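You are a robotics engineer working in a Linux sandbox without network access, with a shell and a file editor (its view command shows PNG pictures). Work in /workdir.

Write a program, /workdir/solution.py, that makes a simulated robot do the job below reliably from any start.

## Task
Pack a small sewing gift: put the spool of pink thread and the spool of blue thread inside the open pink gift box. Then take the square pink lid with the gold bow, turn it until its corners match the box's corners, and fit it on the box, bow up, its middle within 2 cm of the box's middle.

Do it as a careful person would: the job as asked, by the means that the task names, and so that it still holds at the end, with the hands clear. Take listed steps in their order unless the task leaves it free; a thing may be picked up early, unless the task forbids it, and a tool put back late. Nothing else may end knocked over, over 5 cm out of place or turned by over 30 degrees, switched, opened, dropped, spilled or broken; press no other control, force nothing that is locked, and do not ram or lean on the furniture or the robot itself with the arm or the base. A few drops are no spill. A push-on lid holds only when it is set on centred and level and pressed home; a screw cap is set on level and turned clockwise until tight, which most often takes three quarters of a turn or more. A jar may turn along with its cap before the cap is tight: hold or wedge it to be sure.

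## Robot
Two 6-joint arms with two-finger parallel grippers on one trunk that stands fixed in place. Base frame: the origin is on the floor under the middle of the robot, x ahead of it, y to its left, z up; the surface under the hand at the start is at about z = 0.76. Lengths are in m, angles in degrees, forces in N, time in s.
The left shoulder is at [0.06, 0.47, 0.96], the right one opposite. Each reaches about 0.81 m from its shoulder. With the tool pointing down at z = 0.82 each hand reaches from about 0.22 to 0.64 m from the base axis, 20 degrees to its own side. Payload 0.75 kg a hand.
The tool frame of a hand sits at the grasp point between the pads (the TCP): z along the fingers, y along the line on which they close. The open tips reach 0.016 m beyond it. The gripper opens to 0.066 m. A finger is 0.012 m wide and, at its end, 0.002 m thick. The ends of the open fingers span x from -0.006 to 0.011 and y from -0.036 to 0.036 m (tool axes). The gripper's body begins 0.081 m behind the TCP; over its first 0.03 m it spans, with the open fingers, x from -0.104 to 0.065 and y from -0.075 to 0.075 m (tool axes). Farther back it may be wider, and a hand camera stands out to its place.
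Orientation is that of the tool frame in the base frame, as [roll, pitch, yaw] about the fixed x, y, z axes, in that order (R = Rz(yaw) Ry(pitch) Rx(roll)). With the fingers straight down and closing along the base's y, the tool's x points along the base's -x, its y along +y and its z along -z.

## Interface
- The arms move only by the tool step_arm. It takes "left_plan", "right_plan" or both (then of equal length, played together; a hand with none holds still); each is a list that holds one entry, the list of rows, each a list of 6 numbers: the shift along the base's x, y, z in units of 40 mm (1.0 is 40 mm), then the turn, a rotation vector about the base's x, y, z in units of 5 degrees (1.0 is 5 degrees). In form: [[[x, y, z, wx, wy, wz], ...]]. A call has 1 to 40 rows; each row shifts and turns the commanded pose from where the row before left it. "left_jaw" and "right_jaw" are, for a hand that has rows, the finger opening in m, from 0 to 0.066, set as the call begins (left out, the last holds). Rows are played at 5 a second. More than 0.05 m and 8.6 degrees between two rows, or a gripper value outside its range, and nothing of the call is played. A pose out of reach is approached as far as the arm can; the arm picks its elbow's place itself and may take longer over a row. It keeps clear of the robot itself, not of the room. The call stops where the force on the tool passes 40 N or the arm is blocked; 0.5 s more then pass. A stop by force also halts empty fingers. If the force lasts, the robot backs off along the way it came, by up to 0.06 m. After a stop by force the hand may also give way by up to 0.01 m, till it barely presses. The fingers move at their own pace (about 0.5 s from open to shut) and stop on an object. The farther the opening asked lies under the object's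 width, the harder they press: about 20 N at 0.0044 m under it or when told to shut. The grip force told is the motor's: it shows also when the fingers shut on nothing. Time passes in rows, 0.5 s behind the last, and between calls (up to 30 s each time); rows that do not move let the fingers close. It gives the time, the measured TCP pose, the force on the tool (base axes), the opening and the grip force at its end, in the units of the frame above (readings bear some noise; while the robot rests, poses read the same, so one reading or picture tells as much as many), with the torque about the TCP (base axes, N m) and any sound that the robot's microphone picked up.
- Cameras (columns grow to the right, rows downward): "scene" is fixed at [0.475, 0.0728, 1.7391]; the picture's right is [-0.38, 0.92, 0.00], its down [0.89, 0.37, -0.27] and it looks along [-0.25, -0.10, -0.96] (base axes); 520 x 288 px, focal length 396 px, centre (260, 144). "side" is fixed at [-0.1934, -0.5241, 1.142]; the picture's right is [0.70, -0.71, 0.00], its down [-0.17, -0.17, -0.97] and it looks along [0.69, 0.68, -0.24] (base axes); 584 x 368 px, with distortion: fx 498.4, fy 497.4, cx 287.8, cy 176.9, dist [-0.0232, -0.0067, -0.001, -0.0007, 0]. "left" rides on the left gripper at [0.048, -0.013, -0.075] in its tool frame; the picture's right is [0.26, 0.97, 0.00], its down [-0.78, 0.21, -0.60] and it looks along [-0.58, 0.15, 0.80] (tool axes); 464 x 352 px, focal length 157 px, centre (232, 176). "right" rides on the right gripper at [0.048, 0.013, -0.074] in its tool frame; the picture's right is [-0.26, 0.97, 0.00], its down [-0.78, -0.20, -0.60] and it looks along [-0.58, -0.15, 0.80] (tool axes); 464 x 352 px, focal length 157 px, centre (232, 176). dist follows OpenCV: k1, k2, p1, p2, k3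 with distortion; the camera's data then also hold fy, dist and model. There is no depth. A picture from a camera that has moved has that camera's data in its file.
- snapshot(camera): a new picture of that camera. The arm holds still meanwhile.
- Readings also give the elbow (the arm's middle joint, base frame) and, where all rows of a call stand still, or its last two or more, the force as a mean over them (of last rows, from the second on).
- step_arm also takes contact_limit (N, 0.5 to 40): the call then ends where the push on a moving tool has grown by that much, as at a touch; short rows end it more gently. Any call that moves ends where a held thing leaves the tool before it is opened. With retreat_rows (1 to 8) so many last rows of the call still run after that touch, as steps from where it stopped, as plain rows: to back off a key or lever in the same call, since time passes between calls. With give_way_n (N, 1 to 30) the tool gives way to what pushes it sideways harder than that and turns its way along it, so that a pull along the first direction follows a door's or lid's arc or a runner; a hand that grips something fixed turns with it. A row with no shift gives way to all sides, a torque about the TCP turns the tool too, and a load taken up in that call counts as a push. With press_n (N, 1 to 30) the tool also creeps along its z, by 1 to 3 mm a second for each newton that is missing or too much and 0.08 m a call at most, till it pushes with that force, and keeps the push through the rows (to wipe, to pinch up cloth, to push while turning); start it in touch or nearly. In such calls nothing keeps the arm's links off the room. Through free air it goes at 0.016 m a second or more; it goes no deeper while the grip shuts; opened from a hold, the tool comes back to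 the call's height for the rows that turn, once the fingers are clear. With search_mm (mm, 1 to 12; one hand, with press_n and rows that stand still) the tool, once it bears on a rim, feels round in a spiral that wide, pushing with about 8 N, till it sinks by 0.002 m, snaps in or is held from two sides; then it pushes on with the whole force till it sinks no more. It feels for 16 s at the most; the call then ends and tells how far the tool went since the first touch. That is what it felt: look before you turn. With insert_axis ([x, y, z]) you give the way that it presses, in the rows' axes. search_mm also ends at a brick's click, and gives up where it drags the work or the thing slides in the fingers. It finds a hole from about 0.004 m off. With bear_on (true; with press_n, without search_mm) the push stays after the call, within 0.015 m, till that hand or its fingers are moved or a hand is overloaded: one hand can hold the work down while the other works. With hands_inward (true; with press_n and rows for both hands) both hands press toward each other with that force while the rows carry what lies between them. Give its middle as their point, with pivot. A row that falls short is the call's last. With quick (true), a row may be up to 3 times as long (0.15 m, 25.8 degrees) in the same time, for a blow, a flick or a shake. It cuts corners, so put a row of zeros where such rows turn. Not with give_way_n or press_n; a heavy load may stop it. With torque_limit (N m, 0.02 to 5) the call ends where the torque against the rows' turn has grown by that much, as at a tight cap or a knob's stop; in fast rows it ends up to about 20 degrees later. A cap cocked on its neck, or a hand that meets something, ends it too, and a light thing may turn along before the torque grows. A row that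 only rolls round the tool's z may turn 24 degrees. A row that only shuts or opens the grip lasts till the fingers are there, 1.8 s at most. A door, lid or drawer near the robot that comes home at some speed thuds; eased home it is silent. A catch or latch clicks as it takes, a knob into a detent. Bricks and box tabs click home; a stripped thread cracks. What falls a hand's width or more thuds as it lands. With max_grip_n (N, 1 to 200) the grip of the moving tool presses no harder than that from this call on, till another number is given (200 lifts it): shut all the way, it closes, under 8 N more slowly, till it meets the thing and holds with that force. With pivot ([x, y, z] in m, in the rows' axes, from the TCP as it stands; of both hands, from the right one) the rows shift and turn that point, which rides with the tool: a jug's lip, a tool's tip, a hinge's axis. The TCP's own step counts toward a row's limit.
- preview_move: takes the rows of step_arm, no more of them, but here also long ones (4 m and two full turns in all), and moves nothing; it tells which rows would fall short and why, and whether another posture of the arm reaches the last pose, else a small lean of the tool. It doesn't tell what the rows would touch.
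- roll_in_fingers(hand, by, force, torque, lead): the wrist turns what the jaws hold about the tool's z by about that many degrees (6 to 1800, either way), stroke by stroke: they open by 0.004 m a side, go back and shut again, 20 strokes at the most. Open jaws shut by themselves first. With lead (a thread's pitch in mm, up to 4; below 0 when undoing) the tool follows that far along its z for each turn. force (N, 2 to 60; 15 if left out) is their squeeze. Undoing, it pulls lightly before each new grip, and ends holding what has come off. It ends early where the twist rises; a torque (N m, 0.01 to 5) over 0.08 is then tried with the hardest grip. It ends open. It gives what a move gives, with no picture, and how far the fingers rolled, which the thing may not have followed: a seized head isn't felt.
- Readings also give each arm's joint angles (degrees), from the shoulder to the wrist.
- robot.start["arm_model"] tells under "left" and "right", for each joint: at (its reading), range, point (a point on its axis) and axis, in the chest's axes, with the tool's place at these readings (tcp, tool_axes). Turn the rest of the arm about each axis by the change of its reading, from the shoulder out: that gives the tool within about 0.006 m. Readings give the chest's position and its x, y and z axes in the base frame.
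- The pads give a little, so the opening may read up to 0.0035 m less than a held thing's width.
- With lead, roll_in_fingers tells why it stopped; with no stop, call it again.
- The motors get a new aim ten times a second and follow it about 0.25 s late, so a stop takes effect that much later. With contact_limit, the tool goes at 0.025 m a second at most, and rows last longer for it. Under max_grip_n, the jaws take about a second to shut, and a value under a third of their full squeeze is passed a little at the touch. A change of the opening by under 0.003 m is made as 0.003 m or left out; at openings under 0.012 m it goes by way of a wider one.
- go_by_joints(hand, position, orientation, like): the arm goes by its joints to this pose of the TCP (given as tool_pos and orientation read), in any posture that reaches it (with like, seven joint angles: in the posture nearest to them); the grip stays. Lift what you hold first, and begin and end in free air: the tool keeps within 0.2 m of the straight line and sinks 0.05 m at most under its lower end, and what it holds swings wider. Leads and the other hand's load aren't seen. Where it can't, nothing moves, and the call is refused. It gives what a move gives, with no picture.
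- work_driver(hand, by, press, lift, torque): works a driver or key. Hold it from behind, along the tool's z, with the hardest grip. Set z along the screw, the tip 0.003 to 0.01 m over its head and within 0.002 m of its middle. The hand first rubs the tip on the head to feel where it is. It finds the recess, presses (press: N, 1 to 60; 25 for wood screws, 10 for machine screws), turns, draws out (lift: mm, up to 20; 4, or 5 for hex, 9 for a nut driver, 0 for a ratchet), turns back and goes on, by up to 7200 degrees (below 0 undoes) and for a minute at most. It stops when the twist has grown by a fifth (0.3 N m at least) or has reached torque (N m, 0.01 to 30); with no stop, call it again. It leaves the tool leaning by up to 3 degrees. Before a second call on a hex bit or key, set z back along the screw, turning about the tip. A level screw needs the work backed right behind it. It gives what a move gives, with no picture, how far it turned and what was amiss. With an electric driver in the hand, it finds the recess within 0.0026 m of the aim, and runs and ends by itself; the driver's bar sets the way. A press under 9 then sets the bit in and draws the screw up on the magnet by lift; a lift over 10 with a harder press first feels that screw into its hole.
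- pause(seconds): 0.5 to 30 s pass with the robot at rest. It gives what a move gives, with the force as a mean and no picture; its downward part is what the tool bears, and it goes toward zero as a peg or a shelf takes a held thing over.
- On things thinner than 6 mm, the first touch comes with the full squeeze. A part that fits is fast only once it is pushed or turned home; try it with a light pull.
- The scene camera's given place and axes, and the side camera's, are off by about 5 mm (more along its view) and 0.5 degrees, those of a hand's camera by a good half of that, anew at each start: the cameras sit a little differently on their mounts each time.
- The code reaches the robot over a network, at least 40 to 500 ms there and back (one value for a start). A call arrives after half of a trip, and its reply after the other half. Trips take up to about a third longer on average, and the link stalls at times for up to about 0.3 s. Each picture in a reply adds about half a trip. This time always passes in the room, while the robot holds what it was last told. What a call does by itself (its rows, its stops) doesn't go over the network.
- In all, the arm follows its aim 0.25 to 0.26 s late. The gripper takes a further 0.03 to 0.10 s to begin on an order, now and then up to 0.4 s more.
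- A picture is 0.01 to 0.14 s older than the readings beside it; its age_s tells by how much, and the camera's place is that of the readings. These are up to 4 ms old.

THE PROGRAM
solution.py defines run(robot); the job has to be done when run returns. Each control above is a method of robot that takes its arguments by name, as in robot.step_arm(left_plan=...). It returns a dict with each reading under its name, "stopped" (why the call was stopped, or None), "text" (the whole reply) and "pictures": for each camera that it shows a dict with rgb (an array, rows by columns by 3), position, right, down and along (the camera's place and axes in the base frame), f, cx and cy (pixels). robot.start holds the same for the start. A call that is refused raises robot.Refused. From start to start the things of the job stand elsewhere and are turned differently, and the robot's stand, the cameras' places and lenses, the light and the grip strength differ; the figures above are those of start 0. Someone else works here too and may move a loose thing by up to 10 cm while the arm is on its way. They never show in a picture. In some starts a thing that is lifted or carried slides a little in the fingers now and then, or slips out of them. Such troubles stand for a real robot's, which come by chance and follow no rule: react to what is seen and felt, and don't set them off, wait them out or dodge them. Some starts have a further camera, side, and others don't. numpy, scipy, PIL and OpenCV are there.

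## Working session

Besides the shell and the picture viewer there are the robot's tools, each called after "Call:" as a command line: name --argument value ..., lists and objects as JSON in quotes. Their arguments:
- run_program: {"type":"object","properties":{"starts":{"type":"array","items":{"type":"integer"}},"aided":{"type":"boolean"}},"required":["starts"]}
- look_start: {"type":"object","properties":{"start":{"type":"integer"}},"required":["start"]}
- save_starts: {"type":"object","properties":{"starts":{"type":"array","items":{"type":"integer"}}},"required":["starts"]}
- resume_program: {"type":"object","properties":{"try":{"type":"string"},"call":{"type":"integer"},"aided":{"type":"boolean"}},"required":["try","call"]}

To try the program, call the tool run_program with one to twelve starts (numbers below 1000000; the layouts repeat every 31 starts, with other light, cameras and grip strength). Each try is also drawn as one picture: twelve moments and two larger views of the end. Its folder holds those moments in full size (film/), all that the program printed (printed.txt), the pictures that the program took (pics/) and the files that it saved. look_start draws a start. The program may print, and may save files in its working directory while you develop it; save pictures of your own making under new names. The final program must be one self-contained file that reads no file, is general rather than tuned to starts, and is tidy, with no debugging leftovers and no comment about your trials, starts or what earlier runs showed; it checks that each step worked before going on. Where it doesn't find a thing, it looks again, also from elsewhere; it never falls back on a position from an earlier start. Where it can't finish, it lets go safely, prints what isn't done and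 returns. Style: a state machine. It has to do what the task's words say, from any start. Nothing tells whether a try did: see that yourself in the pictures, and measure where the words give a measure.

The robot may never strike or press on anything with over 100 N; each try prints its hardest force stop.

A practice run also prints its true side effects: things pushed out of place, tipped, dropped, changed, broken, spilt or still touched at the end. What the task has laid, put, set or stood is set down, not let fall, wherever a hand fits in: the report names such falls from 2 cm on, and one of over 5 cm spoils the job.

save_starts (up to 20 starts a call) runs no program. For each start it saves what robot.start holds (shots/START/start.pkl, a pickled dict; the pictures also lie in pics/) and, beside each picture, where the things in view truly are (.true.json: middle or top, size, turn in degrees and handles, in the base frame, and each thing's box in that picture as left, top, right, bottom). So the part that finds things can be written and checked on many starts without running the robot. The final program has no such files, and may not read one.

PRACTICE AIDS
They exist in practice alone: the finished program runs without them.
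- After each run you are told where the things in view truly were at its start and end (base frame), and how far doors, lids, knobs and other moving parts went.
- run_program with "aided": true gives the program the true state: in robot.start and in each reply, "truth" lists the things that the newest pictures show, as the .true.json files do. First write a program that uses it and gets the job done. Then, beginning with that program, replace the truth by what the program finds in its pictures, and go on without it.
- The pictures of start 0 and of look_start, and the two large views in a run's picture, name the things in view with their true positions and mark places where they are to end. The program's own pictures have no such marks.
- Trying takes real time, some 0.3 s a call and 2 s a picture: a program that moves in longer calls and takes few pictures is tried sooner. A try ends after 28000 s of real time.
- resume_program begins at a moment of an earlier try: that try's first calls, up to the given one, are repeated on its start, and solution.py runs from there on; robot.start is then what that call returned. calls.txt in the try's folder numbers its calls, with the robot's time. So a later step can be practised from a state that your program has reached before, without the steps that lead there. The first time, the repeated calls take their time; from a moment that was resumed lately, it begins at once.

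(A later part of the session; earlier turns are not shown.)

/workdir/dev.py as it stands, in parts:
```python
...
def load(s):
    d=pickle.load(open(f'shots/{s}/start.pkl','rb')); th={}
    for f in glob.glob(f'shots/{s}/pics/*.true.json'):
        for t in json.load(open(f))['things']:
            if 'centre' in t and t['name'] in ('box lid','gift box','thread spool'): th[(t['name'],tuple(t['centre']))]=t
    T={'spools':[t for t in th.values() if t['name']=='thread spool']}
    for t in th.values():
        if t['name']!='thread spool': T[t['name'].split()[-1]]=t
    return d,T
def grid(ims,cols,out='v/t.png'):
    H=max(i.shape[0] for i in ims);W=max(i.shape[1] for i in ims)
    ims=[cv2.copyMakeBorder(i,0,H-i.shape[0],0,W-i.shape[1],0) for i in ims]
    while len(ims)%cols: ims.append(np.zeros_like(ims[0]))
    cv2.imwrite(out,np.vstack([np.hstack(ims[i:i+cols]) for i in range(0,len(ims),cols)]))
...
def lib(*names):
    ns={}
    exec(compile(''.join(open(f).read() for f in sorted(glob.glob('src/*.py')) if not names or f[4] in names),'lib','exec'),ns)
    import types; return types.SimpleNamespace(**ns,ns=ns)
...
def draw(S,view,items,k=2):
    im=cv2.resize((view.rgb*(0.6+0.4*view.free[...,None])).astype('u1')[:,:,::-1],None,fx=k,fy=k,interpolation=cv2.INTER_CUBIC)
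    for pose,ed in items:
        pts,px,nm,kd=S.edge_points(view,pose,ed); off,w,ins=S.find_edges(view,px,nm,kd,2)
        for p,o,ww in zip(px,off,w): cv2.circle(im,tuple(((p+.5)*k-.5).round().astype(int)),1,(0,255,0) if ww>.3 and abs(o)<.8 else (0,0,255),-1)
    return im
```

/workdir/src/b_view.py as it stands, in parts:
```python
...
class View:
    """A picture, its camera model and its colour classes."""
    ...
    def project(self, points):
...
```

```bash
cd /workdir; for s in 9 0; do sed "s/  */ /g; s/'box lid'/lid/; s/'gift box'/box/" runs/007_start$s/notes.txt | cut -c1-260; done; python3 - <<'E'
from dev import *
S=lib('a','b','c','d'); ims=[]
for s in(9,0):
    L=pickle.load(open(f'runs/007_start{s}/log.pkl','rb'))
    O=[x for x in L if x[0]=='over']
    for x in [x for x in L if x[0]=='held']+[O[0],O[4],O[6],O[-1]]:
        P=x[2]; v=S.View(dict(rgb=x[1],position=P[:3,3],right=P[:3,0],down=P[:3,1],along=P[:3,2],f=157.1,cx=232,cy=176))
        if x[0]=='held': ims.append(cv2.resize(draw(S,v,[(x[5],S.lid_edges)],1)[:300,50:400],(380,326))); continue
        c=v.project(x[6][:3,3]+[0,0,.075]).astype(int); im=draw(S,v,[(x[5],S.lid_edges)],2)
        y=max(0,2*c[1]-200); ims.append(im[y:y+360,2*c[0]-190:2*c[0]+190])
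grid(ims,5)
E
```

```text
box 0.92 108 [340.3 35. 760.1] [ 0.3 54.7] off [ 0.2 0.3 -0.2 -1.2 1.8 -0.8] mount [ 3.6 0.6 -4.7]
obs 0.83 117 [340.8 34.5 759.3] [ 0.8 55.5] off [ 0.2 0. 0.3 -1.7 1.3 -0.6] mount [ 3.6 0.5 -4.6]
lid 0.95 140 [313.3 246. 760.3] [ 0.3 73.7] off [ 0.6 -0. 0.2 -1.1 3.2 1.7] mount [0. 0. 0.]
lid 0.82 131 [312.9 246.4 760.3] [ 0.1 73.8] off [ 0.6 0.1 0.1 -1.2 3.2 1.9] mount [ 1.9 0.2 -0.5]
grip 0.0169 [-2.5 2.6 3.6] {lid: ([0.323, 0.248, 0.786], 67.0, 0), box: ([0.347, 0.038, 0.808], -35.0, 0)}
held 0.68 85 [-0.9 1.8 -0.1 -0.3 0.1 -6.9] 0.0169 {lid: ([0.325, 0.246, 0.917], 68.0, 1), box: ([0.347, 0.038, 0.808], -35.0, 0)}
reach True [-57.5 48.5 46.5 0.9 82.5 -31. ]
rel 0.70 70 [-5. 0.5 28.2] [-0.3 -0.5 -0.4] vs left [ 2.8 -3.7 -1.7 0.2 0.2 -0.7] [-14.8 21.6 -5.6] None {lid: ([0.352, 0.033, 0.912], 146.0, 1), box: ([0.347, 0.038, 0.808], -35.0, 0)}
rel 0.79 78 [-0.7 0.1 29.4] [0.2 0.3 0.4] vs left [ 3. -4.5 -1.7 -0.1 0.4 -0.5] [ 4.8 -5. 2.6] None {lid: ([0.348, 0.037, 0.912], 146.0, 1), box: ([0.347, 0.038, 0.808], -35.0, 0)}
rel 0.70 71 [-0.4 -0.3 16.1] [-0.1 0.1 -0.2] vs left [ 2.9 -4.1 -1.9 0.1 0.2 -0.5] [-6.5 10.5 -7.8] None {lid: ([0.348, 0.036, 0.9], 146.0, 1), box: ([0.347, 0.038, 0.808], -35.0, 0)}
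rel 0.50 52 [ 1.1 -1.1 6.2] [-0.1 -0.1 -0.2] vs left [ 2.9 -2.5 -1.9 0.4 0.2 -0.6] [ 1.5 -4.7 5.3] None {lid: ([0.347, 0.038, 0.889], 146.0, 1), box: ([0.347, 0.038, 0.808], -35.0, 0)}
rel 0.49 51 [-0.3 1.2 8.5] [ 0.3 0.2 -0.3] vs left [ 2.8 -2.8 -1.9 0.3 0.2 -0.8] [ 14.9 -23. 0.6] None {lid: ([0.347, 0.035, 0.892], 146.0, 0), box: ([0.347, 0.038, 0.808], -35.0, 0)}
rel 0.47 49 [-1.5 -0.2 4. ] [0. 0.2 0.2] vs left [ 3.2 -3.1 -1.8 0.1 0.1 -0.8] [-10. 15.9 -1.5] None {lid: ([0.349, 0.035, 0.887], 146.0, 0), box: ([0.347, 0.038, 0.808], -35.0, 0)}
rel 0.49 52 [-1.9 -0.1 -1.5] [0. 0.6 0. ] vs left [ 3.2 -2.9 -1.8 0.2 0. -0.8] [ 3.4 -5.3 8.7] None {lid: ([0.348, 0.035, 0.882], 146.0, 0), box: ([0.347, 0.038, 0.808], -35.0, 0)}
rel 0.49 54 [ 4. -0.3 -11.4] [-0.2 -7.8 -0.5] vs left [-1.6 0.4 -1.1 5.4 7. -0.9] [ 2.7 -1.5 10.7] None {lid: ([0.347, 0.037, 0.872], 145.0, 9), box: ([0.345, 0.039, 0.811], -35.0, 3)}
rel 0.49 55 [ 3.1 3.2 -15.2] [ 0.7 -10.5 0.3] vs left [-4.1 -1.7 1.4 6.5 10. -0.2] [ 7.4 -11.6 23.1] None {lid: ([0.348, 0.036, 0.867], 145.0, 12), box: ([0.343, 0.039, 0.807], -35.0, 0)}
end {lid: ([0.348, 0.036, 0.869], 145.0, 12), box: ([0.343, 0.039, 0.808], -35.0, 0)}
box 0.95 126 [399.2 45.4 759.9] [ 0.2 85.1] off [ 0.3 0.4 -0.5 0.4 0. -0.1] mount [ 0.1 0.6 -3. ]
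obs 0.85 111 [400.2 46. 759.5] [ 0.6 86. ] off [-0.1 0.1 -0.1 0.3 -0.5 -0.8] mount [ 0.1 0.6 -3. ]
lid 0.97 150 [333.5 216.4 760.5] [ 0.3 174.6] off [ 1.2 -0.3 0.6 -2.8 -0.7 -0.9] mount [-4.1 1.8 2.1]
lid 0.93 132 [333.4 216. 760. ] [ 0.1 -5.3] off [ 1.3 -0.4 0.6 -2.8 -0.8 -0.7] mount [-4.1 1.7 2.2]
grip 0.0173 [-3. 4.4 4.4] {lid: ([0.331, 0.215, 0.786], -11.0, 0), box: ([0.402, 0.047, 0.808], -5.0, 0)}
held 0.9705882352941176 99 [ 1.1 -0.7 -3.6 -0.9 -3.8 -6.3] 0.0169 {lid: ([0.334, 0.214, 0.918], -11.0, 5), box: ([0.402, 0.047, 0.808], -5.0, 0)}
reach True [-51.1 59.1 27.1 0.1 97.9 -51.7]
rel 0.77 71 [-0.5 -0.9 24.8] [-1.7 -2.5 6.9] vs left [-1.5 -1.8 -3.7 -2.1 -2.6 6.6] [-18.7 23.4 -6.7] None {lid: ([0.4, 0.046, 0.91], 4.0, 2), box: ([0.402, 0.047, 0.808], -5.0, 0)}
rel 0.68 64 [-20.8 18.3 0.7] [6.1 6.3 1. ] vs left [-4. -2.2 -1.4 -0.6 -2.4 7.2] [-13.9 17.8 6.8] None {lid: ([0.385, 0.064, 0.884], -3.0, 9), box: ([0.402, 0.047, 0.808], -5.0, 0)}
rel 0.79 77 [ 1.6 0.8 15.8] [0.4 0.4 0. ] vs left [-2.9 -1. -1.7 0.1 -1.8 7.2] [ 23.8 -27.9 3.9] None {lid: ([0.404, 0.047, 0.899], -4.0, 1), box: ([0.408, 0.042, 0.808], -5.0, 0)}
rel 0.80 78 [-1.1 0.3 8. ] [ 0.1 0.1 -0.4] vs left [-3.1 -0.6 -1.5 0.3 -1.8 7. ] [ 5.1 -5.7 -5.3] None {lid: ([0.401, 0.046, 0.892], -5.0, 0), box: ([0.408, 0.042, 0.808], -5.0, 0)}
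rel 0.67 66 [-0.4 -0.6 7.7] [0.3 0.6 0.4] vs left [-3.2 -0.4 -1.8 0.7 -1.6 7.2] [-7.8 9.1 -1.7] None {lid: ([0.402, 0.045, 0.891], -4.0, 1), box: ([0.408, 0.042, 0.808], -5.0, 0)}
rel 0.53 52 [0. 1.4 5.8] [-0.9 0.1 -0. ] vs left [-3.1 0.2 -1.2 -0.4 -1.4 7.1] [ 6. -7.1 -5.7] None {lid: ([0.402, 0.046, 0.89], -4.0, 0), box: ([0.408, 0.042, 0.808], -5.0, 0)}
rel 0.56 58 [ 1.7 0.3 -0.3] [-1.1 -0.2 -0.1] vs left [-3.2 0.2 -1.4 -0.2 -1.2 7.2] [ 21.1 -24.7 2.6] None {lid: ([0.403, 0.045, 0.883], -5.0, 1), box: ([0.408, 0.042, 0.808], -5.0, 0)}
rel 0.57 59 [ 1.9 -0. -2.9] [-1.5 -0.6 -0.1] vs left [-3. 0.9 -1.5 0.4 -1.1 7.1] [ 11.5 -12.6 23.9] None {lid: ([0.403, 0.045, 0.88], -5.0, 1), box: ([0.408, 0.041, 0.807], -5.0, 0)}
rel 0.61 63 [ 2.4 -1.1 -1.9] [-0.8 0.3 0.3] vs left [-4.6 1.6 -0.9 1.5 0.3 7.4] [-7.1 6.3 0.9] stopped in row 6 (left hand): the force on the tool passed its limit at 40 N (the readings are from after the stop); the commanded pose is now the measured one {lid:
end {lid: ([0.409, 0.051, 0.869], -4.0, 12), box: ([0.408, 0.041, 0.808], -5.0, 0)}
```

View /workdir/v/t.png

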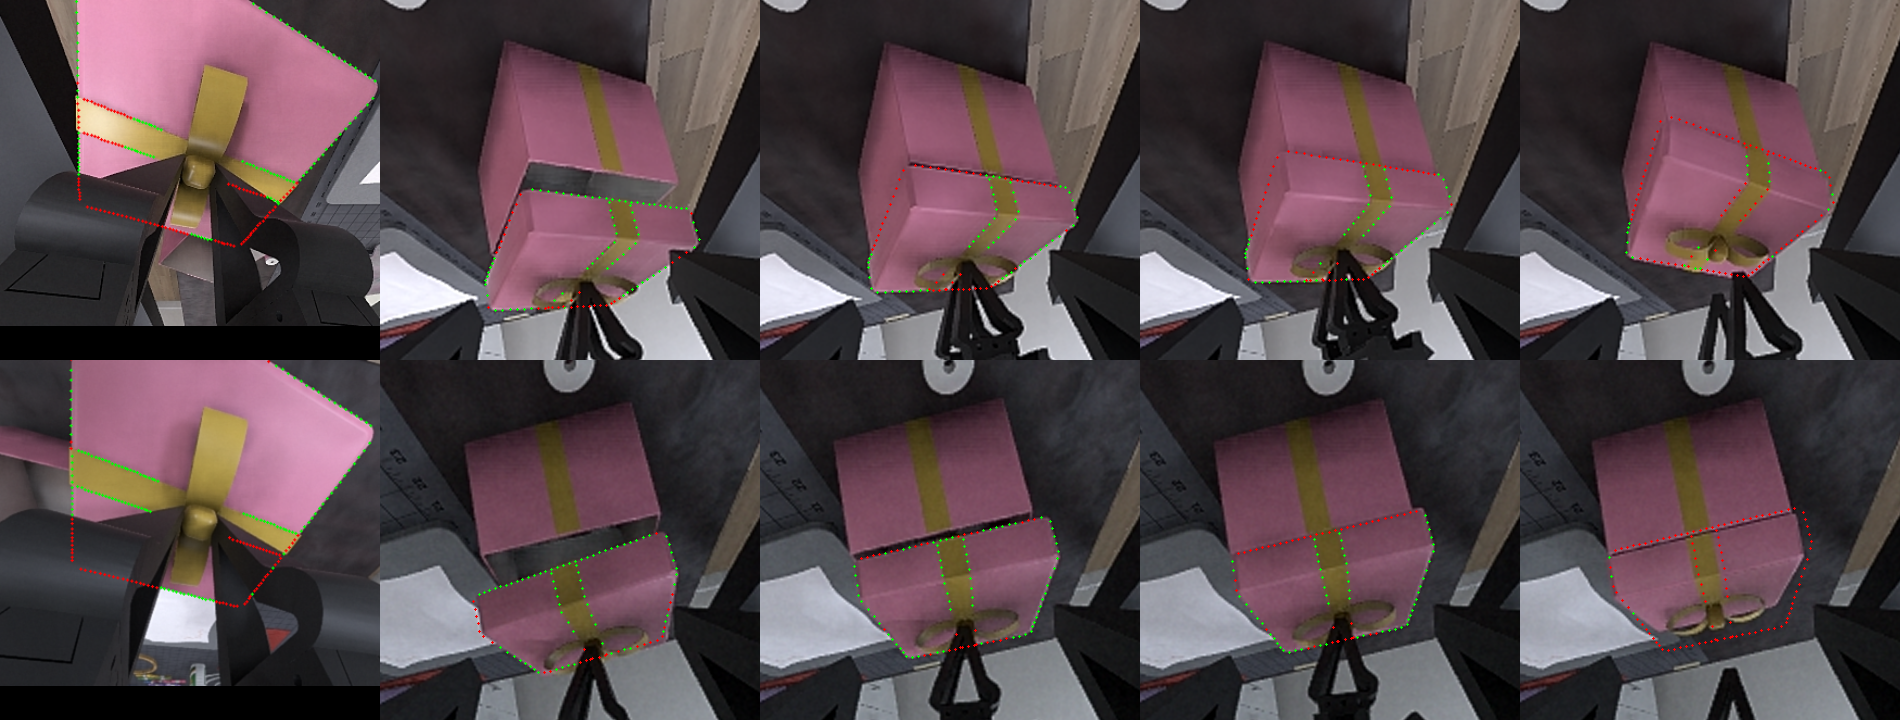

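```bash
cd /workdir && ls && wc -l src/*.py exp.py dev.py && cat src/a_head.py src/b_view.py
```

```text
dev.py
exp.py
fing.py
kin0.py
mosaic.py
pics
runs
shots
show_truth.py
solution.py
src
start0
t1.py
t2.py
t3.py
tile.py
v
   81 src/a_head.py
  268 src/b_view.py
   55 src/c_hand.py
  172 src/d_arm.py
   45 exp.py
   29 dev.py
  650 total
"""Pack the pink and the blue spool into the gift box and fit the lid on it."""
import math

import cv2
import numpy as np
from scipy.spatial.transform import Rotation

# Sizes of the things, in metres.
TABLE_Z = 0.760
BOX_HALF, BOX_HEIGHT, BOX_WALL, BOX_FLOOR = 0.0650, 0.097, 0.0025, 0.004
LID_HALF, LID_HEIGHT, LID_ROUND, RIBBON_HALF = 0.0693, 0.030, 0.003, 0.009
KNOT_TOP = 0.052
SPOOL_RADIUS, SPOOL_HEIGHT = 0.014, 0.043
RIM_Z = TABLE_Z + BOX_HEIGHT
WORK_AREA = ((0.17, 0.58), (-0.50, 0.58))
UP = np.array([0.0, 0.0, 1.0])


# ---------------------------------------------------------------- geometry

def unit(v):
    v = np.asarray(v, float)
    return v / np.maximum(np.linalg.norm(v, axis=-1, keepdims=True), 1e-12)


def turn(rotvec):
    return Rotation.from_rotvec(rotvec).as_matrix()


def rotvec_of(rot):
    return Rotation.from_matrix(rot).as_rotvec()


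def turn_z(angle):
    return turn([0.0, 0.0, angle])


def frame(position, rot=None):
    pose = np.eye(4)
    pose[:3, 3] = position
    if rot is not None:
        pose[:3, :3] = rot
    return pose


def inverse(pose):
    return frame(-pose[:3, :3].T @ pose[:3, 3], pose[:3, :3].T)


def apply(pose, points):
    return np.asarray(points) @ pose[:3, :3].T + pose[:3, 3]


def shifted(pose, by):
    return frame(pose[:3, 3] + by, pose[:3, :3])


def difference(goal, pose):
    """Shift and rotation vector, in base axes, that lead from pose to goal."""
    return np.r_[goal[:3, 3] - pose[:3, 3], rotvec_of(goal[:3, :3] @ pose[:3, :3].T)]


def advanced(pose, step):
    return frame(pose[:3, 3] + step[:3], turn(step[3:]) @ pose[:3, :3])


def yaw_of(pose):
    return math.atan2(pose[1, 0] - pose[0, 1], pose[0, 0] + pose[1, 1])


def tilt_of(pose):
    return math.acos(min(1.0, max(-1.0, pose[2, 2])))


def wrap(angle, period=2 * math.pi):
    return (angle + period / 2) % period - period / 2


def ramp(x, low, high):
    return np.clip((x - low) / (high - low), 0.0, 1.0)


# ---------------------------------------------------------------- pictures

class View:
    """A picture, its camera model and its colour classes."""

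    def __init__(self, picture):
        axes = np.array([picture[k] for k in ("right", "down", "along")], float).T
        self.pose = frame(picture["position"], Rotation.from_matrix(axes).as_matrix())
        self.focal = np.array([picture["f"], picture.get("fy") or picture["f"]], float)
        self.centre = np.array([picture["cx"], picture["cy"]], float) - 0.5
        dist = picture.get("dist")
        self.dist = np.zeros(5) if dist is None else np.array(dist, float)
        self.rgb = np.asarray(picture["rgb"], np.float32)[:, :, :3].copy()
        self.free = np.ones(self.rgb.shape[:2], np.float32)
        soft = cv2.GaussianBlur(self.rgb, (0, 0), 0.6) + 6
        red, blue = np.log(soft[..., 0] / soft[..., 1]), np.log(soft[..., 2] / soft[..., 1])
        grey = (np.abs(red) < 0.16) & (np.abs(blue) < 0.16) & (soft[..., 1] > 30)
        if grey.any():
            red, blue = red - np.median(red[grey]) + 0.02, blue - np.median(blue[grey]) - 0.02
        lit = ramp(soft[..., 0], 35, 55)
        self.pink = (ramp(red, 0.13, 0.27) * ramp(blue, -0.14, -0.02) * ramp(red - blue, 0.0, 0.08)
                     * ramp(-red, -0.9, -0.75) * lit).astype(np.float32)
        self.gold = (ramp(-blue, 0.36, 0.54) * ramp(red, -0.02, 0.06) * lit).astype(np.float32)
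        self.blue = (ramp(blue - red, 0.25, 0.55) * ramp(soft[..., 2], 25, 45)).astype(np.float32)
        between = ramp(red, 0.13, 0.25) * ramp(cv2.dilate(self.pink, None) + cv2.dilate(self.gold, None), 1.0, 1.6)
        self.wrapping = np.maximum(np.maximum(self.pink, self.gold), between).astype(np.float32)
        self.light = np.log(soft[..., 0])
        self.white = np.log(soft.min(axis=2))

    @property
    def eye(self):
        return self.pose[:3, 3]

    def project(self, points):
        local = (np.asarray(points) - self.eye) @ self.pose[:3, :3]
        xy = local[..., :2] / np.maximum(local[..., 2:], 1e-4)
        if self.dist.any():
            k1, k2, p1, p2, k3 = self.dist
            x, y = xy[..., 0], xy[..., 1]
            rr = np.minimum(x * x + y * y, 2.0)
            gain = 1 + rr * (k1 + rr * (k2 + rr * k3))
            xy = np.stack([x * gain + 2 * p1 * x * y + p2 * (rr + 2 * x * x),
                           y * gain + p1 * (rr + 2 * y * y) + 2 * p2 * x * y], -1)
        return np.clip(xy * self.focal + self.centre, -9999, 9999)

    def sample(self, image, pixels):
        """Bilinear values of an image at pixels (any shape by 2); zero outside."""
        shape = pixels.shape[:-1]
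        grid = pixels.reshape(-1, shape[-1], 2).astype(np.float32)
        return cv2.remap(image, grid, None, cv2.INTER_LINEAR).reshape(shape + image.shape[2:])

    def hide(self, points, margin):
        """Leave out what the convex hull of these points covers."""
        ahead = (points - self.eye) @ self.pose[:3, 2] > 0.004
        if ahead.sum() > 2:
            hull = cv2.convexHull(self.project(points[ahead]).round().astype(np.int32))
            cv2.fillConvexPoly(self.free, hull, 0.0)
            cv2.polylines(self.free, [hull], True, 0.0, 2 * margin)


class Plan:
    """A view laid flat on a level plane, for sliding templates over it."""

    def __init__(self, view, area, z, cell, margin=0.13):
        self.view, self.cell, self.pad = view, cell, int(margin / cell)
        self.xs, self.ys = (np.arange(low, high + 1e-9, cell) for low, high in area)
        gx, gy = (axis[0] + cell * np.arange(-self.pad, len(axis) + self.pad) for axis in (self.xs, self.ys))
        points = np.stack(np.meshgrid(gx, gy, [z], indexing="ij"), -1)[:, :, 0]
        self.pixels = view.project(points)

    def layer(self, image):
        return self.view.sample(image, self.pixels)

    def at(self, layer, offset):
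        i, j = np.round(np.asarray(offset[:2]) / self.cell).astype(int) + self.pad
        return layer[i:i + len(self.xs), j:j + len(self.ys)]

    def best(self, score_at, yaws):
        """Score and table pose of the best place and turn."""
        scores = np.array([score_at(turn_z(yaw)) for yaw in yaws])
        k, i, j = np.unravel_index(scores.argmax(), scores.shape)
        return float(scores.max()), frame([self.xs[i], self.ys[j], TABLE_Z], turn_z(yaws[k]))


SIDES = [turn_z(k * math.pi / 2) for k in range(4)]


def search_box(view, area):
    """Best match of the open box's rim: pale within, pink or darker without."""
    plan = Plan(view, area, RIM_Z, 0.003)
    wrapping, light, free = (plan.layer(m) for m in (view.wrapping, view.light, view.free))
    line = cv2.dilate(wrapping, np.ones((3, 3)))

    def score_at(rot):
        total = 0.0
        for side in SIDES:
            for along in np.linspace(-0.05, 0.05, 6):
                inner, rim, outer = (rot @ side @ [BOX_HALF + d, along, 0] for d in (-0.009, 0.0, 0.006))
                filled = plan.at(wrapping, inner)
                step = np.clip((plan.at(light, inner) - plan.at(light, outer)) / 0.4, -0.3, 1)
                edge = (1 - filled) * np.maximum(plan.at(wrapping, outer), step) - filled
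                total = total + edge * (0.6 + 0.4 * plan.at(line, rim)) * plan.at(free, inner) * plan.at(free, outer)
        return total / 24

    return plan.best(score_at, np.radians(np.arange(0, 90, 4.5)))


def search_lid(view, area, base_z=TABLE_Z):
    """Best match of the lid: a pink square with the ribbon along its y axis."""
    plan = Plan(view, area, base_z + LID_HEIGHT, 0.003)
    free = plan.layer(view.free)
    wrapping = plan.layer(view.wrapping * 2 - 1) * free
    pink = plan.layer(view.pink * 2 - 1) * free
    gold = cv2.dilate(plan.layer(view.gold), np.ones((3, 3))) * free
    sight = np.r_[np.mean(area, axis=1), base_z + LID_HEIGHT] - view.eye
    foot = sight * LID_HEIGHT / max(-sight[2], 0.05)

    def score_at(rot):
        total = 0.0
        for side in SIDES:
            normal = (rot @ side)[:, 0]
            skirt = min(0.03, max(0.0, -foot @ normal))
            for along in np.linspace(-0.055, 0.055, 6):
                total = total + plan.at(wrapping, rot @ side @ [LID_HALF - 0.007, along, 0])
                total = total - 0.7 * plan.at(wrapping, rot @ side @ [LID_HALF + 0.008 + skirt, along, 0])
            total = total + 2 * plan.at(pink, rot @ side @ [0.035, 0.035, 0])
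        for along in (-0.062, -0.052, -0.042, 0.042, 0.052, 0.062):
            total = total + 1.5 * plan.at(gold, rot @ [0, along, 0])
        return total / 58

    score, pose = plan.best(score_at, np.radians(np.arange(0, 180, 4.5)))
    pose[2, 3] = base_z
    return score, pose


# ---------------------------------------------------------------- edge fitting

OUTLINE, FAR_RIM, NEAR_RIM, RIBBON, SHADE, WHITE = range(6)


def block_edges(eye, focal, half, height, radius, is_open):
    """Visible edges of a square block as (start, end, outward, kind, rounding), in its own frame."""
    facing = [side[:, 0] @ eye > half for side in SIDES]
    core, reach = half - radius, half - 0.006
    edges = []
    for k, side in enumerate(SIDES):
        def add(start, end, outward, kind, rounding):
            edges.append((side @ start, side @ end, side @ outward, kind, rounding))
        if facing[k]:
            breadth = focal * np.linalg.norm(unit(side @ [half, 0, 0] - eye) - unit(side @ [half, 0, height] - eye))
            sliver = is_open and breadth < 3.5
            add([half, -reach, 0], [half, reach, 0], [1, 0, -1], FAR_RIM if sliver else OUTLINE, 0.0)
            if is_open and not sliver:
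                inner = half - BOX_WALL
                add([inner, -reach, height], [inner, reach, height], [-1, 0, 1], NEAR_RIM, 0.0)
        else:
            add([core, -reach, height - radius], [core, reach, height - radius], [1, 0, 1],
                FAR_RIM if is_open else OUTLINE, radius)
        if facing[k] != facing[(k + 1) % 4]:
            add([core, core, 0.003], [core, core, height - 0.004], [1, 1, 0], OUTLINE, radius)
    return edges


def box_edges(eye, focal):
    return block_edges(eye, focal, BOX_HALF, BOX_HEIGHT, 0.0, True)


def lid_edges(eye, focal):
    edges = block_edges(eye, focal, LID_HALF, LID_HEIGHT, LID_ROUND, False)
    for x in (-RIBBON_HALF, RIBBON_HALF):
        outward = np.array([x, 0, 0])
        for sign in (-1, 1):
            y = sign * LID_HALF
            edges.append((np.array([x, sign * 0.026, LID_HEIGHT]), np.array([x, y * 0.94, LID_HEIGHT]),
                          outward, RIBBON, 0.0))
            if sign * eye[1] > LID_HALF + 0.04:
                edges.append((np.array([x, y, 0.003]), np.array([x, y, LID_HEIGHT - 0.004]), outward, RIBBON, 0.0))
    return edges


def edge_points(view, pose, edges_of):
    """Points about three pixels apart on the visible edges, with their picture normals and kinds."""
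    eye = apply(inverse(pose), view.eye)
    points, sideways, lengthways, kinds = [], [], [], []
    for start, end, outward, kind, rounding in edges_of(eye, view.focal[0]):
        span = np.linalg.norm(np.diff(view.project(apply(pose, [start, end])), axis=0))
        line = np.linspace(start, end, int(np.clip(span / 3, 2, 40)))
        across = unit(np.cross(line - eye, end - start))
        across *= np.where(across @ outward < 0, -1.0, 1.0)[:, None]
        points.append(line + rounding * across)
        sideways.append(across)
        lengthways.append(np.tile(unit(end - start), (len(line), 1)))
        kinds.append(np.full(len(line), kind))
    points = np.vstack(points)
    pixels, beside, onward = (view.project(apply(pose, points + 1e-4 * d))
                              for d in (0.0, np.vstack(sideways), np.vstack(lengthways)))
    normals = unit(onward - pixels)[:, ::-1] * [1, -1]
    normals *= np.sign(np.sum(normals * (beside - pixels), axis=1))[:, None]
    return points, pixels, normals, np.concatenate(kinds)


def find_edges(view, pixels, normals, kinds, reach):
    """Offset along each normal to the edge of the right kind, its weight, and whether it is in sight."""
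    steps = np.arange(-reach - 2.5, reach + 2.51, 0.5)
    track = pixels[:, None] + steps[None, :, None] * normals[:, None]
    tangents = (normals[:, ::-1] * [1, -1])[:, None]
    rgb = sum(view.sample(view.rgb, track + d * tangents) for d in (-1, 0, 1)) / 3
    wrapping, pink, gold, light, white, free = (
        view.sample(m, track) for m in (view.wrapping, view.pink, view.gold, view.light, view.white, view.free))
    inner, outer = slice(0, -10), slice(10, None)
    change = rgb[:, 3:-7] - rgb[:, 7:-3]
    kind = kinds[:, None]
    strength = np.select([kind == NEAR_RIM, kind == RIBBON, kind == FAR_RIM, kind == SHADE, kind == WHITE],
                         [change[..., 0] - change[..., 1], change[..., 1] - change[..., 2], change[..., 0],
                          -change[..., 0], change[..., 1]], np.linalg.norm(change, axis=2)).clip(0)
    leaves = (np.maximum(wrapping[:, inner], wrapping[:, 2:-8]) * (1 - wrapping[:, outer]))
    gate = np.select([kind == RIBBON, kind == FAR_RIM, kind == SHADE, kind == WHITE],
                     [gold[:, inner] * pink[:, outer],
                      ramp(light[:, inner] - light[:, outer], 0.1, 0.4) * (1 - wrapping[:, outer]),
                      ramp(light[:, outer] - light[:, inner], 0.08, 0.4) * ramp(-light[:, inner], -4.7, -4.4),
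                      ramp(white[:, inner] - white[:, outer], 0.1, 0.4)], leaves)
    clear = (free[:, inner] > 0.99) & (free[:, outer] > 0.99)
    offsets = steps[5:-5]
    peak = np.zeros_like(clear)
    peak[:, 1:-1] = (strength[:, 1:-1] >= strength[:, :-2]) & (strength[:, 1:-1] > strength[:, 2:])
    merit = gate * clear * peak * np.sqrt(strength) * np.exp(-0.5 * (offsets / (0.8 * reach)) ** 2)
    rows, best = np.arange(len(pixels)), merit.argmax(axis=1).clip(1, len(offsets) - 2)
    before, top, after = (strength[rows, best + d] for d in (-1, 0, 1))
    fine = np.clip(0.25 * (after - before) / np.maximum(2 * top - before - after, 1e-3), -0.25, 0.25)
    weight = ramp(gate[rows, best], 0.25, 0.7) * ramp(top, 4, 16) * (merit[rows, best] > 0)
    return offsets[best] + fine, weight, clear[:, len(offsets) // 2]


class Fit:
    """A fitted pose; support is the share of the edge points in sight that lie on an edge."""

    def __init__(self, pose, support, count, spread):
        self.pose, self.support, self.count, self.spread = pose, support, count, spread


def fit_pose(view, guess, edges_of, shift_sigma, turn_sigma, reaches=(8, 5, 3, 2, 2)):
    """Refine a pose on the edges of a view; the sigmas tell how firmly the guess holds, axis by axis."""
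    stiffness = np.diag(1 / np.r_[np.broadcast_to(shift_sigma, 3), np.radians(np.broadcast_to(turn_sigma, 3))] ** 2)
    pose = guess
    for reach in reaches:
        points, pixels, normals, kinds = edge_points(view, pose, edges_of)
        offset, weight, in_sight = find_edges(view, pixels, normals, kinds, reach)
        found = pixels + offset[:, None] * normals
        for scale in (reach / 2, reach / 3, reach / 4, reach / 4):
            world = apply(pose, points)
            pixels = view.project(world)
            miss = np.sum((found - pixels) * normals, axis=1)
            slope = np.stack([np.sum((view.project(world + 1e-5 * axis) - pixels) * normals, axis=1) / 1e-5
                              for axis in np.eye(3)], axis=1)
            jacobian = np.hstack([slope, np.cross(world - pose[:3, 3], slope)])
            trust = weight / (1 + (miss / scale) ** 2) ** 2 / max(scale, 0.5) ** 2
            information = jacobian.T @ (jacobian * trust[:, None]) + stiffness
            pose = advanced(pose, np.linalg.solve(information, jacobian.T @ (trust * miss)
                                                  + stiffness @ difference(guess, pose)))
    good = (weight > 0.3) & (np.abs(miss) < 0.8)
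    spread = np.sqrt(np.diag(np.linalg.inv(information)))
    return Fit(pose, good.sum() / max(1, in_sight.sum()), int(good.sum()), spread)


def fit_on_table(view, guess, edges_of):
    return fit_pose(view, guess, edges_of, [0.03, 0.03, 0.0003], [0.1, 0.1, 15], (4, 3, 2, 2))
```

```bash
cd /workdir && cat src/c_hand.py src/d_arm.py
```

```text
# ---------------------------------------------------------------- the hand's shape

# A finger's sections along the tool's z: (z, least x, greatest x, inner y, outer y), y from the pad.
FINGER = ((0.016, -0.006, 0.008, 0.0, 0.002), (-0.005, -0.014, 0.015, 0.002, 0.012),
          (-0.025, -0.020, 0.021, 0.005, 0.021), (-0.048, -0.027, 0.031, 0.007, 0.027),
          (-0.080, -0.022, 0.022, 0.008, 0.027))
# Rail, gripper body, camera and bracket as (x range, y range, z range).
BODY = (((-0.025, 0.025), (-0.076, 0.076), (-0.102, -0.078)), ((-0.042, 0.030), (-0.035, 0.035), (-0.200, -0.090)),
        ((0.030, 0.065), (-0.026, 0.026), (-0.100, -0.072)), ((-0.120, -0.040), (-0.028, 0.028), (-0.135, -0.088)))


def finger_corners(opening, sign):
    return np.array([[[x, sign * (opening / 2 + y), z] for x in (x0, x1) for y in (y0, y1)]
                     for z, x0, x1, y0, y1 in FINGER])


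def hand_parts(opening):
    """Corners of the convex parts of a hand, in the tool frame."""
    parts = [corners[k:k + 2].reshape(-1, 3) for corners in (finger_corners(opening, s) for s in (-1, 1))
             for k in range(len(FINGER) - 1)]
    return parts + [np.stack(np.meshgrid(*block), -1).reshape(-1, 3) for block in BODY]


def hide_fingers(view, tool, opening):
    for part in hand_parts(opening)[:-len(BODY)]:
        view.hide(apply(tool, part), 5)


# The outline of a fingertip from the hand's camera: back edge, end, inner edge; y from the pad.
TIP_OUTLINE = ((0.0153, 0.0180, -0.020), (0.0085, 0.0002, 0.016), (-0.0017, 0.0, 0.016), (-0.0141, 0.0034, -0.020))


def fit_fingers(view, opening):
    """Where the fingers truly are for a view given in the tool frame: the camera sits a little off."""
    def edges_of(eye, focal):
        edges = []
        for sign in (-1, 1):
            line = (np.array(TIP_OUTLINE) + [0, opening / 2, 0]) * [1, sign, 1]
            for start, end, outward in zip(line, line[1:], ([1, 0, 0], [0, -sign, 1], [0, -sign, 0])):
                gap = 0.001 * unit(end - start)
                edges.append((start + gap, end - gap, np.array(outward), SHADE, 0.0))
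        return edges

    def match(pose, gap):
        _, pixels, normals, _ = edge_points(view, pose, edges_of)
        inside, outside = (view.sample(view.light, pixels + d * normals) for d in (-gap, gap))
        return np.clip(outside - inside, -0.2, 0.6).mean()

    steps = np.arange(-0.0075, 0.008, 0.0025)
    guesses = [max((frame([x, y, z]) for x in steps for y in steps), key=lambda pose: match(pose, 3))
               for z in (-0.006, -0.002, 0.002, 0.006)]
    fits = [fit_pose(view, guess, edges_of, 0.004, 0.3, (5, 3, 2, 2)) for guess in guesses]
    return max(fits, key=lambda fit: match(fit.pose, 1))


# ---------------------------------------------------------------- arms

JOINT_LOW = np.radians([-170, -85, 22, -165, 8, -165])
JOINT_HIGH = np.radians([170, 76, 160, 165, 120, 165])
OPEN = 0.066
SIDEWAYS = np.array([0.0, 1.0, 0.0])


def tool_rotation(heading, lean=0.0, lean_heading=None):
    """Fingers down with the camera looking along heading, then leant to point towards lean_heading."""
    towards = heading if lean_heading is None else lean_heading
    return turn(turn_z(towards) @ SIDEWAYS * -lean) @ turn_z(heading) @ turn(SIDEWAYS * math.pi)


class Linkage:
    """Arm kinematics in the angles: waist, lean, elbow bend, forearm roll, wrist bend, tool roll."""

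    def __init__(self, start, side):
        model = start["arm_model"][side]
        points = np.array(model["point"])
        self.shoulder = points[1] + start["chest position"]
        chain = [points[1], points[3], points[5], model["tcp"]]
        self.upper, self.fore, self.hand = np.linalg.norm(np.diff(chain, axis=0), axis=1)

    def forward(self, q):
        upper = turn_z(q[0]) @ turn(SIDEWAYS * q[1])
        fore = upper @ turn(SIDEWAYS * q[2])
        tool = fore @ Rotation.from_euler("ZYZ", q[3:]).as_matrix()
        return frame(self.shoulder + self.upper * upper[:, 2] + self.fore * fore[:, 2] + self.hand * tool[:, 2], tool)

    def solve(self, pose):
        """Joint angles for a tool pose; for one out of reach, those of the stretched arm."""
        wrist = pose[:3, 3] - self.hand * pose[:3, 2] - self.shoulder
        span = min(np.linalg.norm(wrist), self.upper + self.fore - 1e-6)
        bend = math.acos(np.clip((span ** 2 - self.upper ** 2 - self.fore ** 2) / (2 * self.upper * self.fore), -1, 1))
        waist = math.atan2(wrist[1], wrist[0])
        lean = (math.atan2(math.hypot(wrist[0], wrist[1]), wrist[2])
                - math.atan2(self.fore * math.sin(bend), self.upper + self.fore * math.cos(bend)))
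        m = (turn_z(waist) @ turn(SIDEWAYS * (lean + bend))).T @ pose[:3, :3]
        return np.array([waist, lean, bend, math.atan2(m[1, 2], m[0, 2]),
                         math.acos(np.clip(m[2, 2], -1, 1)), math.atan2(m[2, 1], -m[2, 0])])

    def dead_band(self, q):
        """Half the travel of each joint's command that friction swallows on reversing."""
        out = self.upper * math.sin(q[1]) + self.fore * math.sin(q[1] + q[2])
        return np.radians([0.15, 0.25 + 2.0 * max(out, 0.2), 0.38, 0.1, 0.15, 0.15])


class Arm:
    """One arm and its camera. Poses are true ones: the readings plus joint offsets learnt by sight."""

    def __init__(self, robot, side):
        self.robot, self.side = robot, side
        self.links = Linkage(robot.start, side)
        self.offsets = np.zeros(6)
        self.doubt = np.diag(np.radians([1.2, 1.2, 1.8, 2.5, 2.5, 2.5]) ** 2)
        self.slack = np.zeros(6)
        self.stopped = None
        self.read(robot.start)
        self.command = self.links.forward(self.q)
        picture = robot.start["pictures"][side]
        self.given_mount = self.mount = inverse(self.command) @ View(picture).pose
        self.finger_pictures = [picture["rgb"]] if self.opening > OPEN - 0.001 else []

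    @property
    def pose(self):
        return self.links.forward(self.q + self.offsets)

    def read(self, reply):
        rot = Rotation.from_euler("xyz", reply[self.side + "_orientation"], degrees=True).as_matrix()
        self.q = self.links.solve(frame(reply[self.side + "_tool_pos"], rot))
        self.opening = reply[self.side + "_opening"]
        self.force = np.array(reply[self.side + "_force"])

    def joints_for(self, pose):
        return self.links.solve(pose) - self.offsets

    def reaches(self, pose):
        true = self.links.solve(pose)
        return all(np.all(q > JOINT_LOW) and np.all(q < JOINT_HIGH) for q in (true, true - self.offsets))

    def play(self, commands, jaw=None, **options):
        """Send commanded poses as rows; true if all were played."""
        rows, last = [], self.command
        for pose in commands:
            step = difference(pose, last)
            parts = max(1, math.ceil(max(np.linalg.norm(step[:3]) / 0.045, np.linalg.norm(step[3:]) / 0.14)))
            rows += [[float(v) for v in np.r_[step[:3] / 0.04, np.degrees(step[3:]) / 5] / parts]] * parts
            last = pose
        if jaw is not None:
            options[self.side + "_jaw"] = float(jaw)
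        for first in range(0, len(rows), 40):
            reply = self.robot.step_arm(**{self.side + "_plan": [rows[first:first + 40]]}, **options)
            self.read(reply)
            self.stopped = reply["stopped"]
            if self.stopped:
                self.command, self.slack = self.links.forward(self.q), np.zeros(6)
                return False
        self.command = last
        return True

    def follow(self, joint_path, **options):
        """Lead each joint through the path, taking up its dead band whenever it reverses."""
        bias = self.links.solve(self.command) - self.q - self.slack * self.links.dead_band(self.q)
        commands, last = [], self.q
        for q in joint_path:
            travel = q - last
            self.slack = self.slack + (np.sign(travel) - self.slack) * ramp(np.abs(travel), 0.0004, 0.002)
            aim = q + bias + self.slack * self.links.dead_band(q)
            aim[2] = max(aim[2], math.radians(12))
            commands.append(self.links.forward(aim))
            last = q
        return self.play(commands + commands[-1:], **options)

    def move(self, *goals, speed=0.18, **options):
        """Go through the goals in straight lines."""
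        path, last = [], self.pose
        for goal in goals:
            step = difference(goal, last)
            rows = max(1, math.ceil(5 * max(np.linalg.norm(step[:3]), 0.28 * np.linalg.norm(step[3:])) / speed))
            path += [self.joints_for(advanced(last, step * k / rows)) for k in range(1, rows + 1)]
            last = goal
        return self.follow(path, **options)

    def settle(self, goal, across=0.0015, height=0.003, tries=5):
        """Correct until the pose agrees with the goal; false if the arm was stopped."""
        for _ in range(tries):
            miss = difference(goal, self.pose)
            if np.linalg.norm(miss[:2]) < across and abs(miss[2]) < height and np.linalg.norm(miss[3:]) < 8 * across:
                break
            if not self.follow([self.joints_for(goal)]):
                return False
        return True

    def grip(self, opening, **options):
        return self.play([self.command] * 5, jaw=opening, **options)

    def look(self):
        picture = self.robot.snapshot(camera=self.side)["pictures"][self.side]
        view = View(picture)
        self.q = self.links.solve(view.pose @ inverse(self.given_mount))
        if self.opening > OPEN - 0.001 and len(self.finger_pictures) < 6:
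            self.finger_pictures.append(picture["rgb"])
            blend = View({**picture, "rgb": np.mean(self.finger_pictures, axis=0)})
            blend.pose = self.given_mount
            fit = fit_fingers(blend, self.opening)
            if fit.support > 0.65:
                self.mount = inverse(fit.pose) @ self.given_mount
        view.pose = self.pose @ self.mount
        hide_fingers(view, self.pose, self.opening)
        return view

    def anchor(self, view, seen, expected):
        """Learn joint offsets from a thing seen standing on the table; correct the view and return its pose."""
        before = self.pose
        known = frame([*expected[:2, 3], TABLE_Z],
                      turn_z(yaw_of(seen) + wrap(yaw_of(expected) - yaw_of(seen), math.pi / 2)))
        in_hand = inverse(before) @ seen
        slopes = np.stack([difference(self.links.forward(self.q + self.offsets + 1e-4 * joint) @ in_hand, seen) / 1e-4
                           for joint in np.eye(6)], axis=1)
        miss = difference(known, seen)
        noise = np.diag(np.r_[0.008, 0.008, 0.002, np.radians([0.5, 0.5, 1.2])] ** 2)
        self.doubt = self.doubt + np.eye(6) * math.radians(0.2) ** 2
        total = slopes @ self.doubt @ slopes.T + noise
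        rows = np.arange(6) if miss @ np.linalg.solve(total, miss) < 25 else np.array([2, 3, 4])
        gain = self.doubt @ slopes[rows].T @ np.linalg.inv(total[np.ix_(rows, rows)])
        self.offsets = self.offsets + gain @ miss[rows]
        self.doubt = self.doubt - gain @ slopes[rows] @ self.doubt
        view.pose = self.pose @ self.mount
        return self.pose @ in_hand
```

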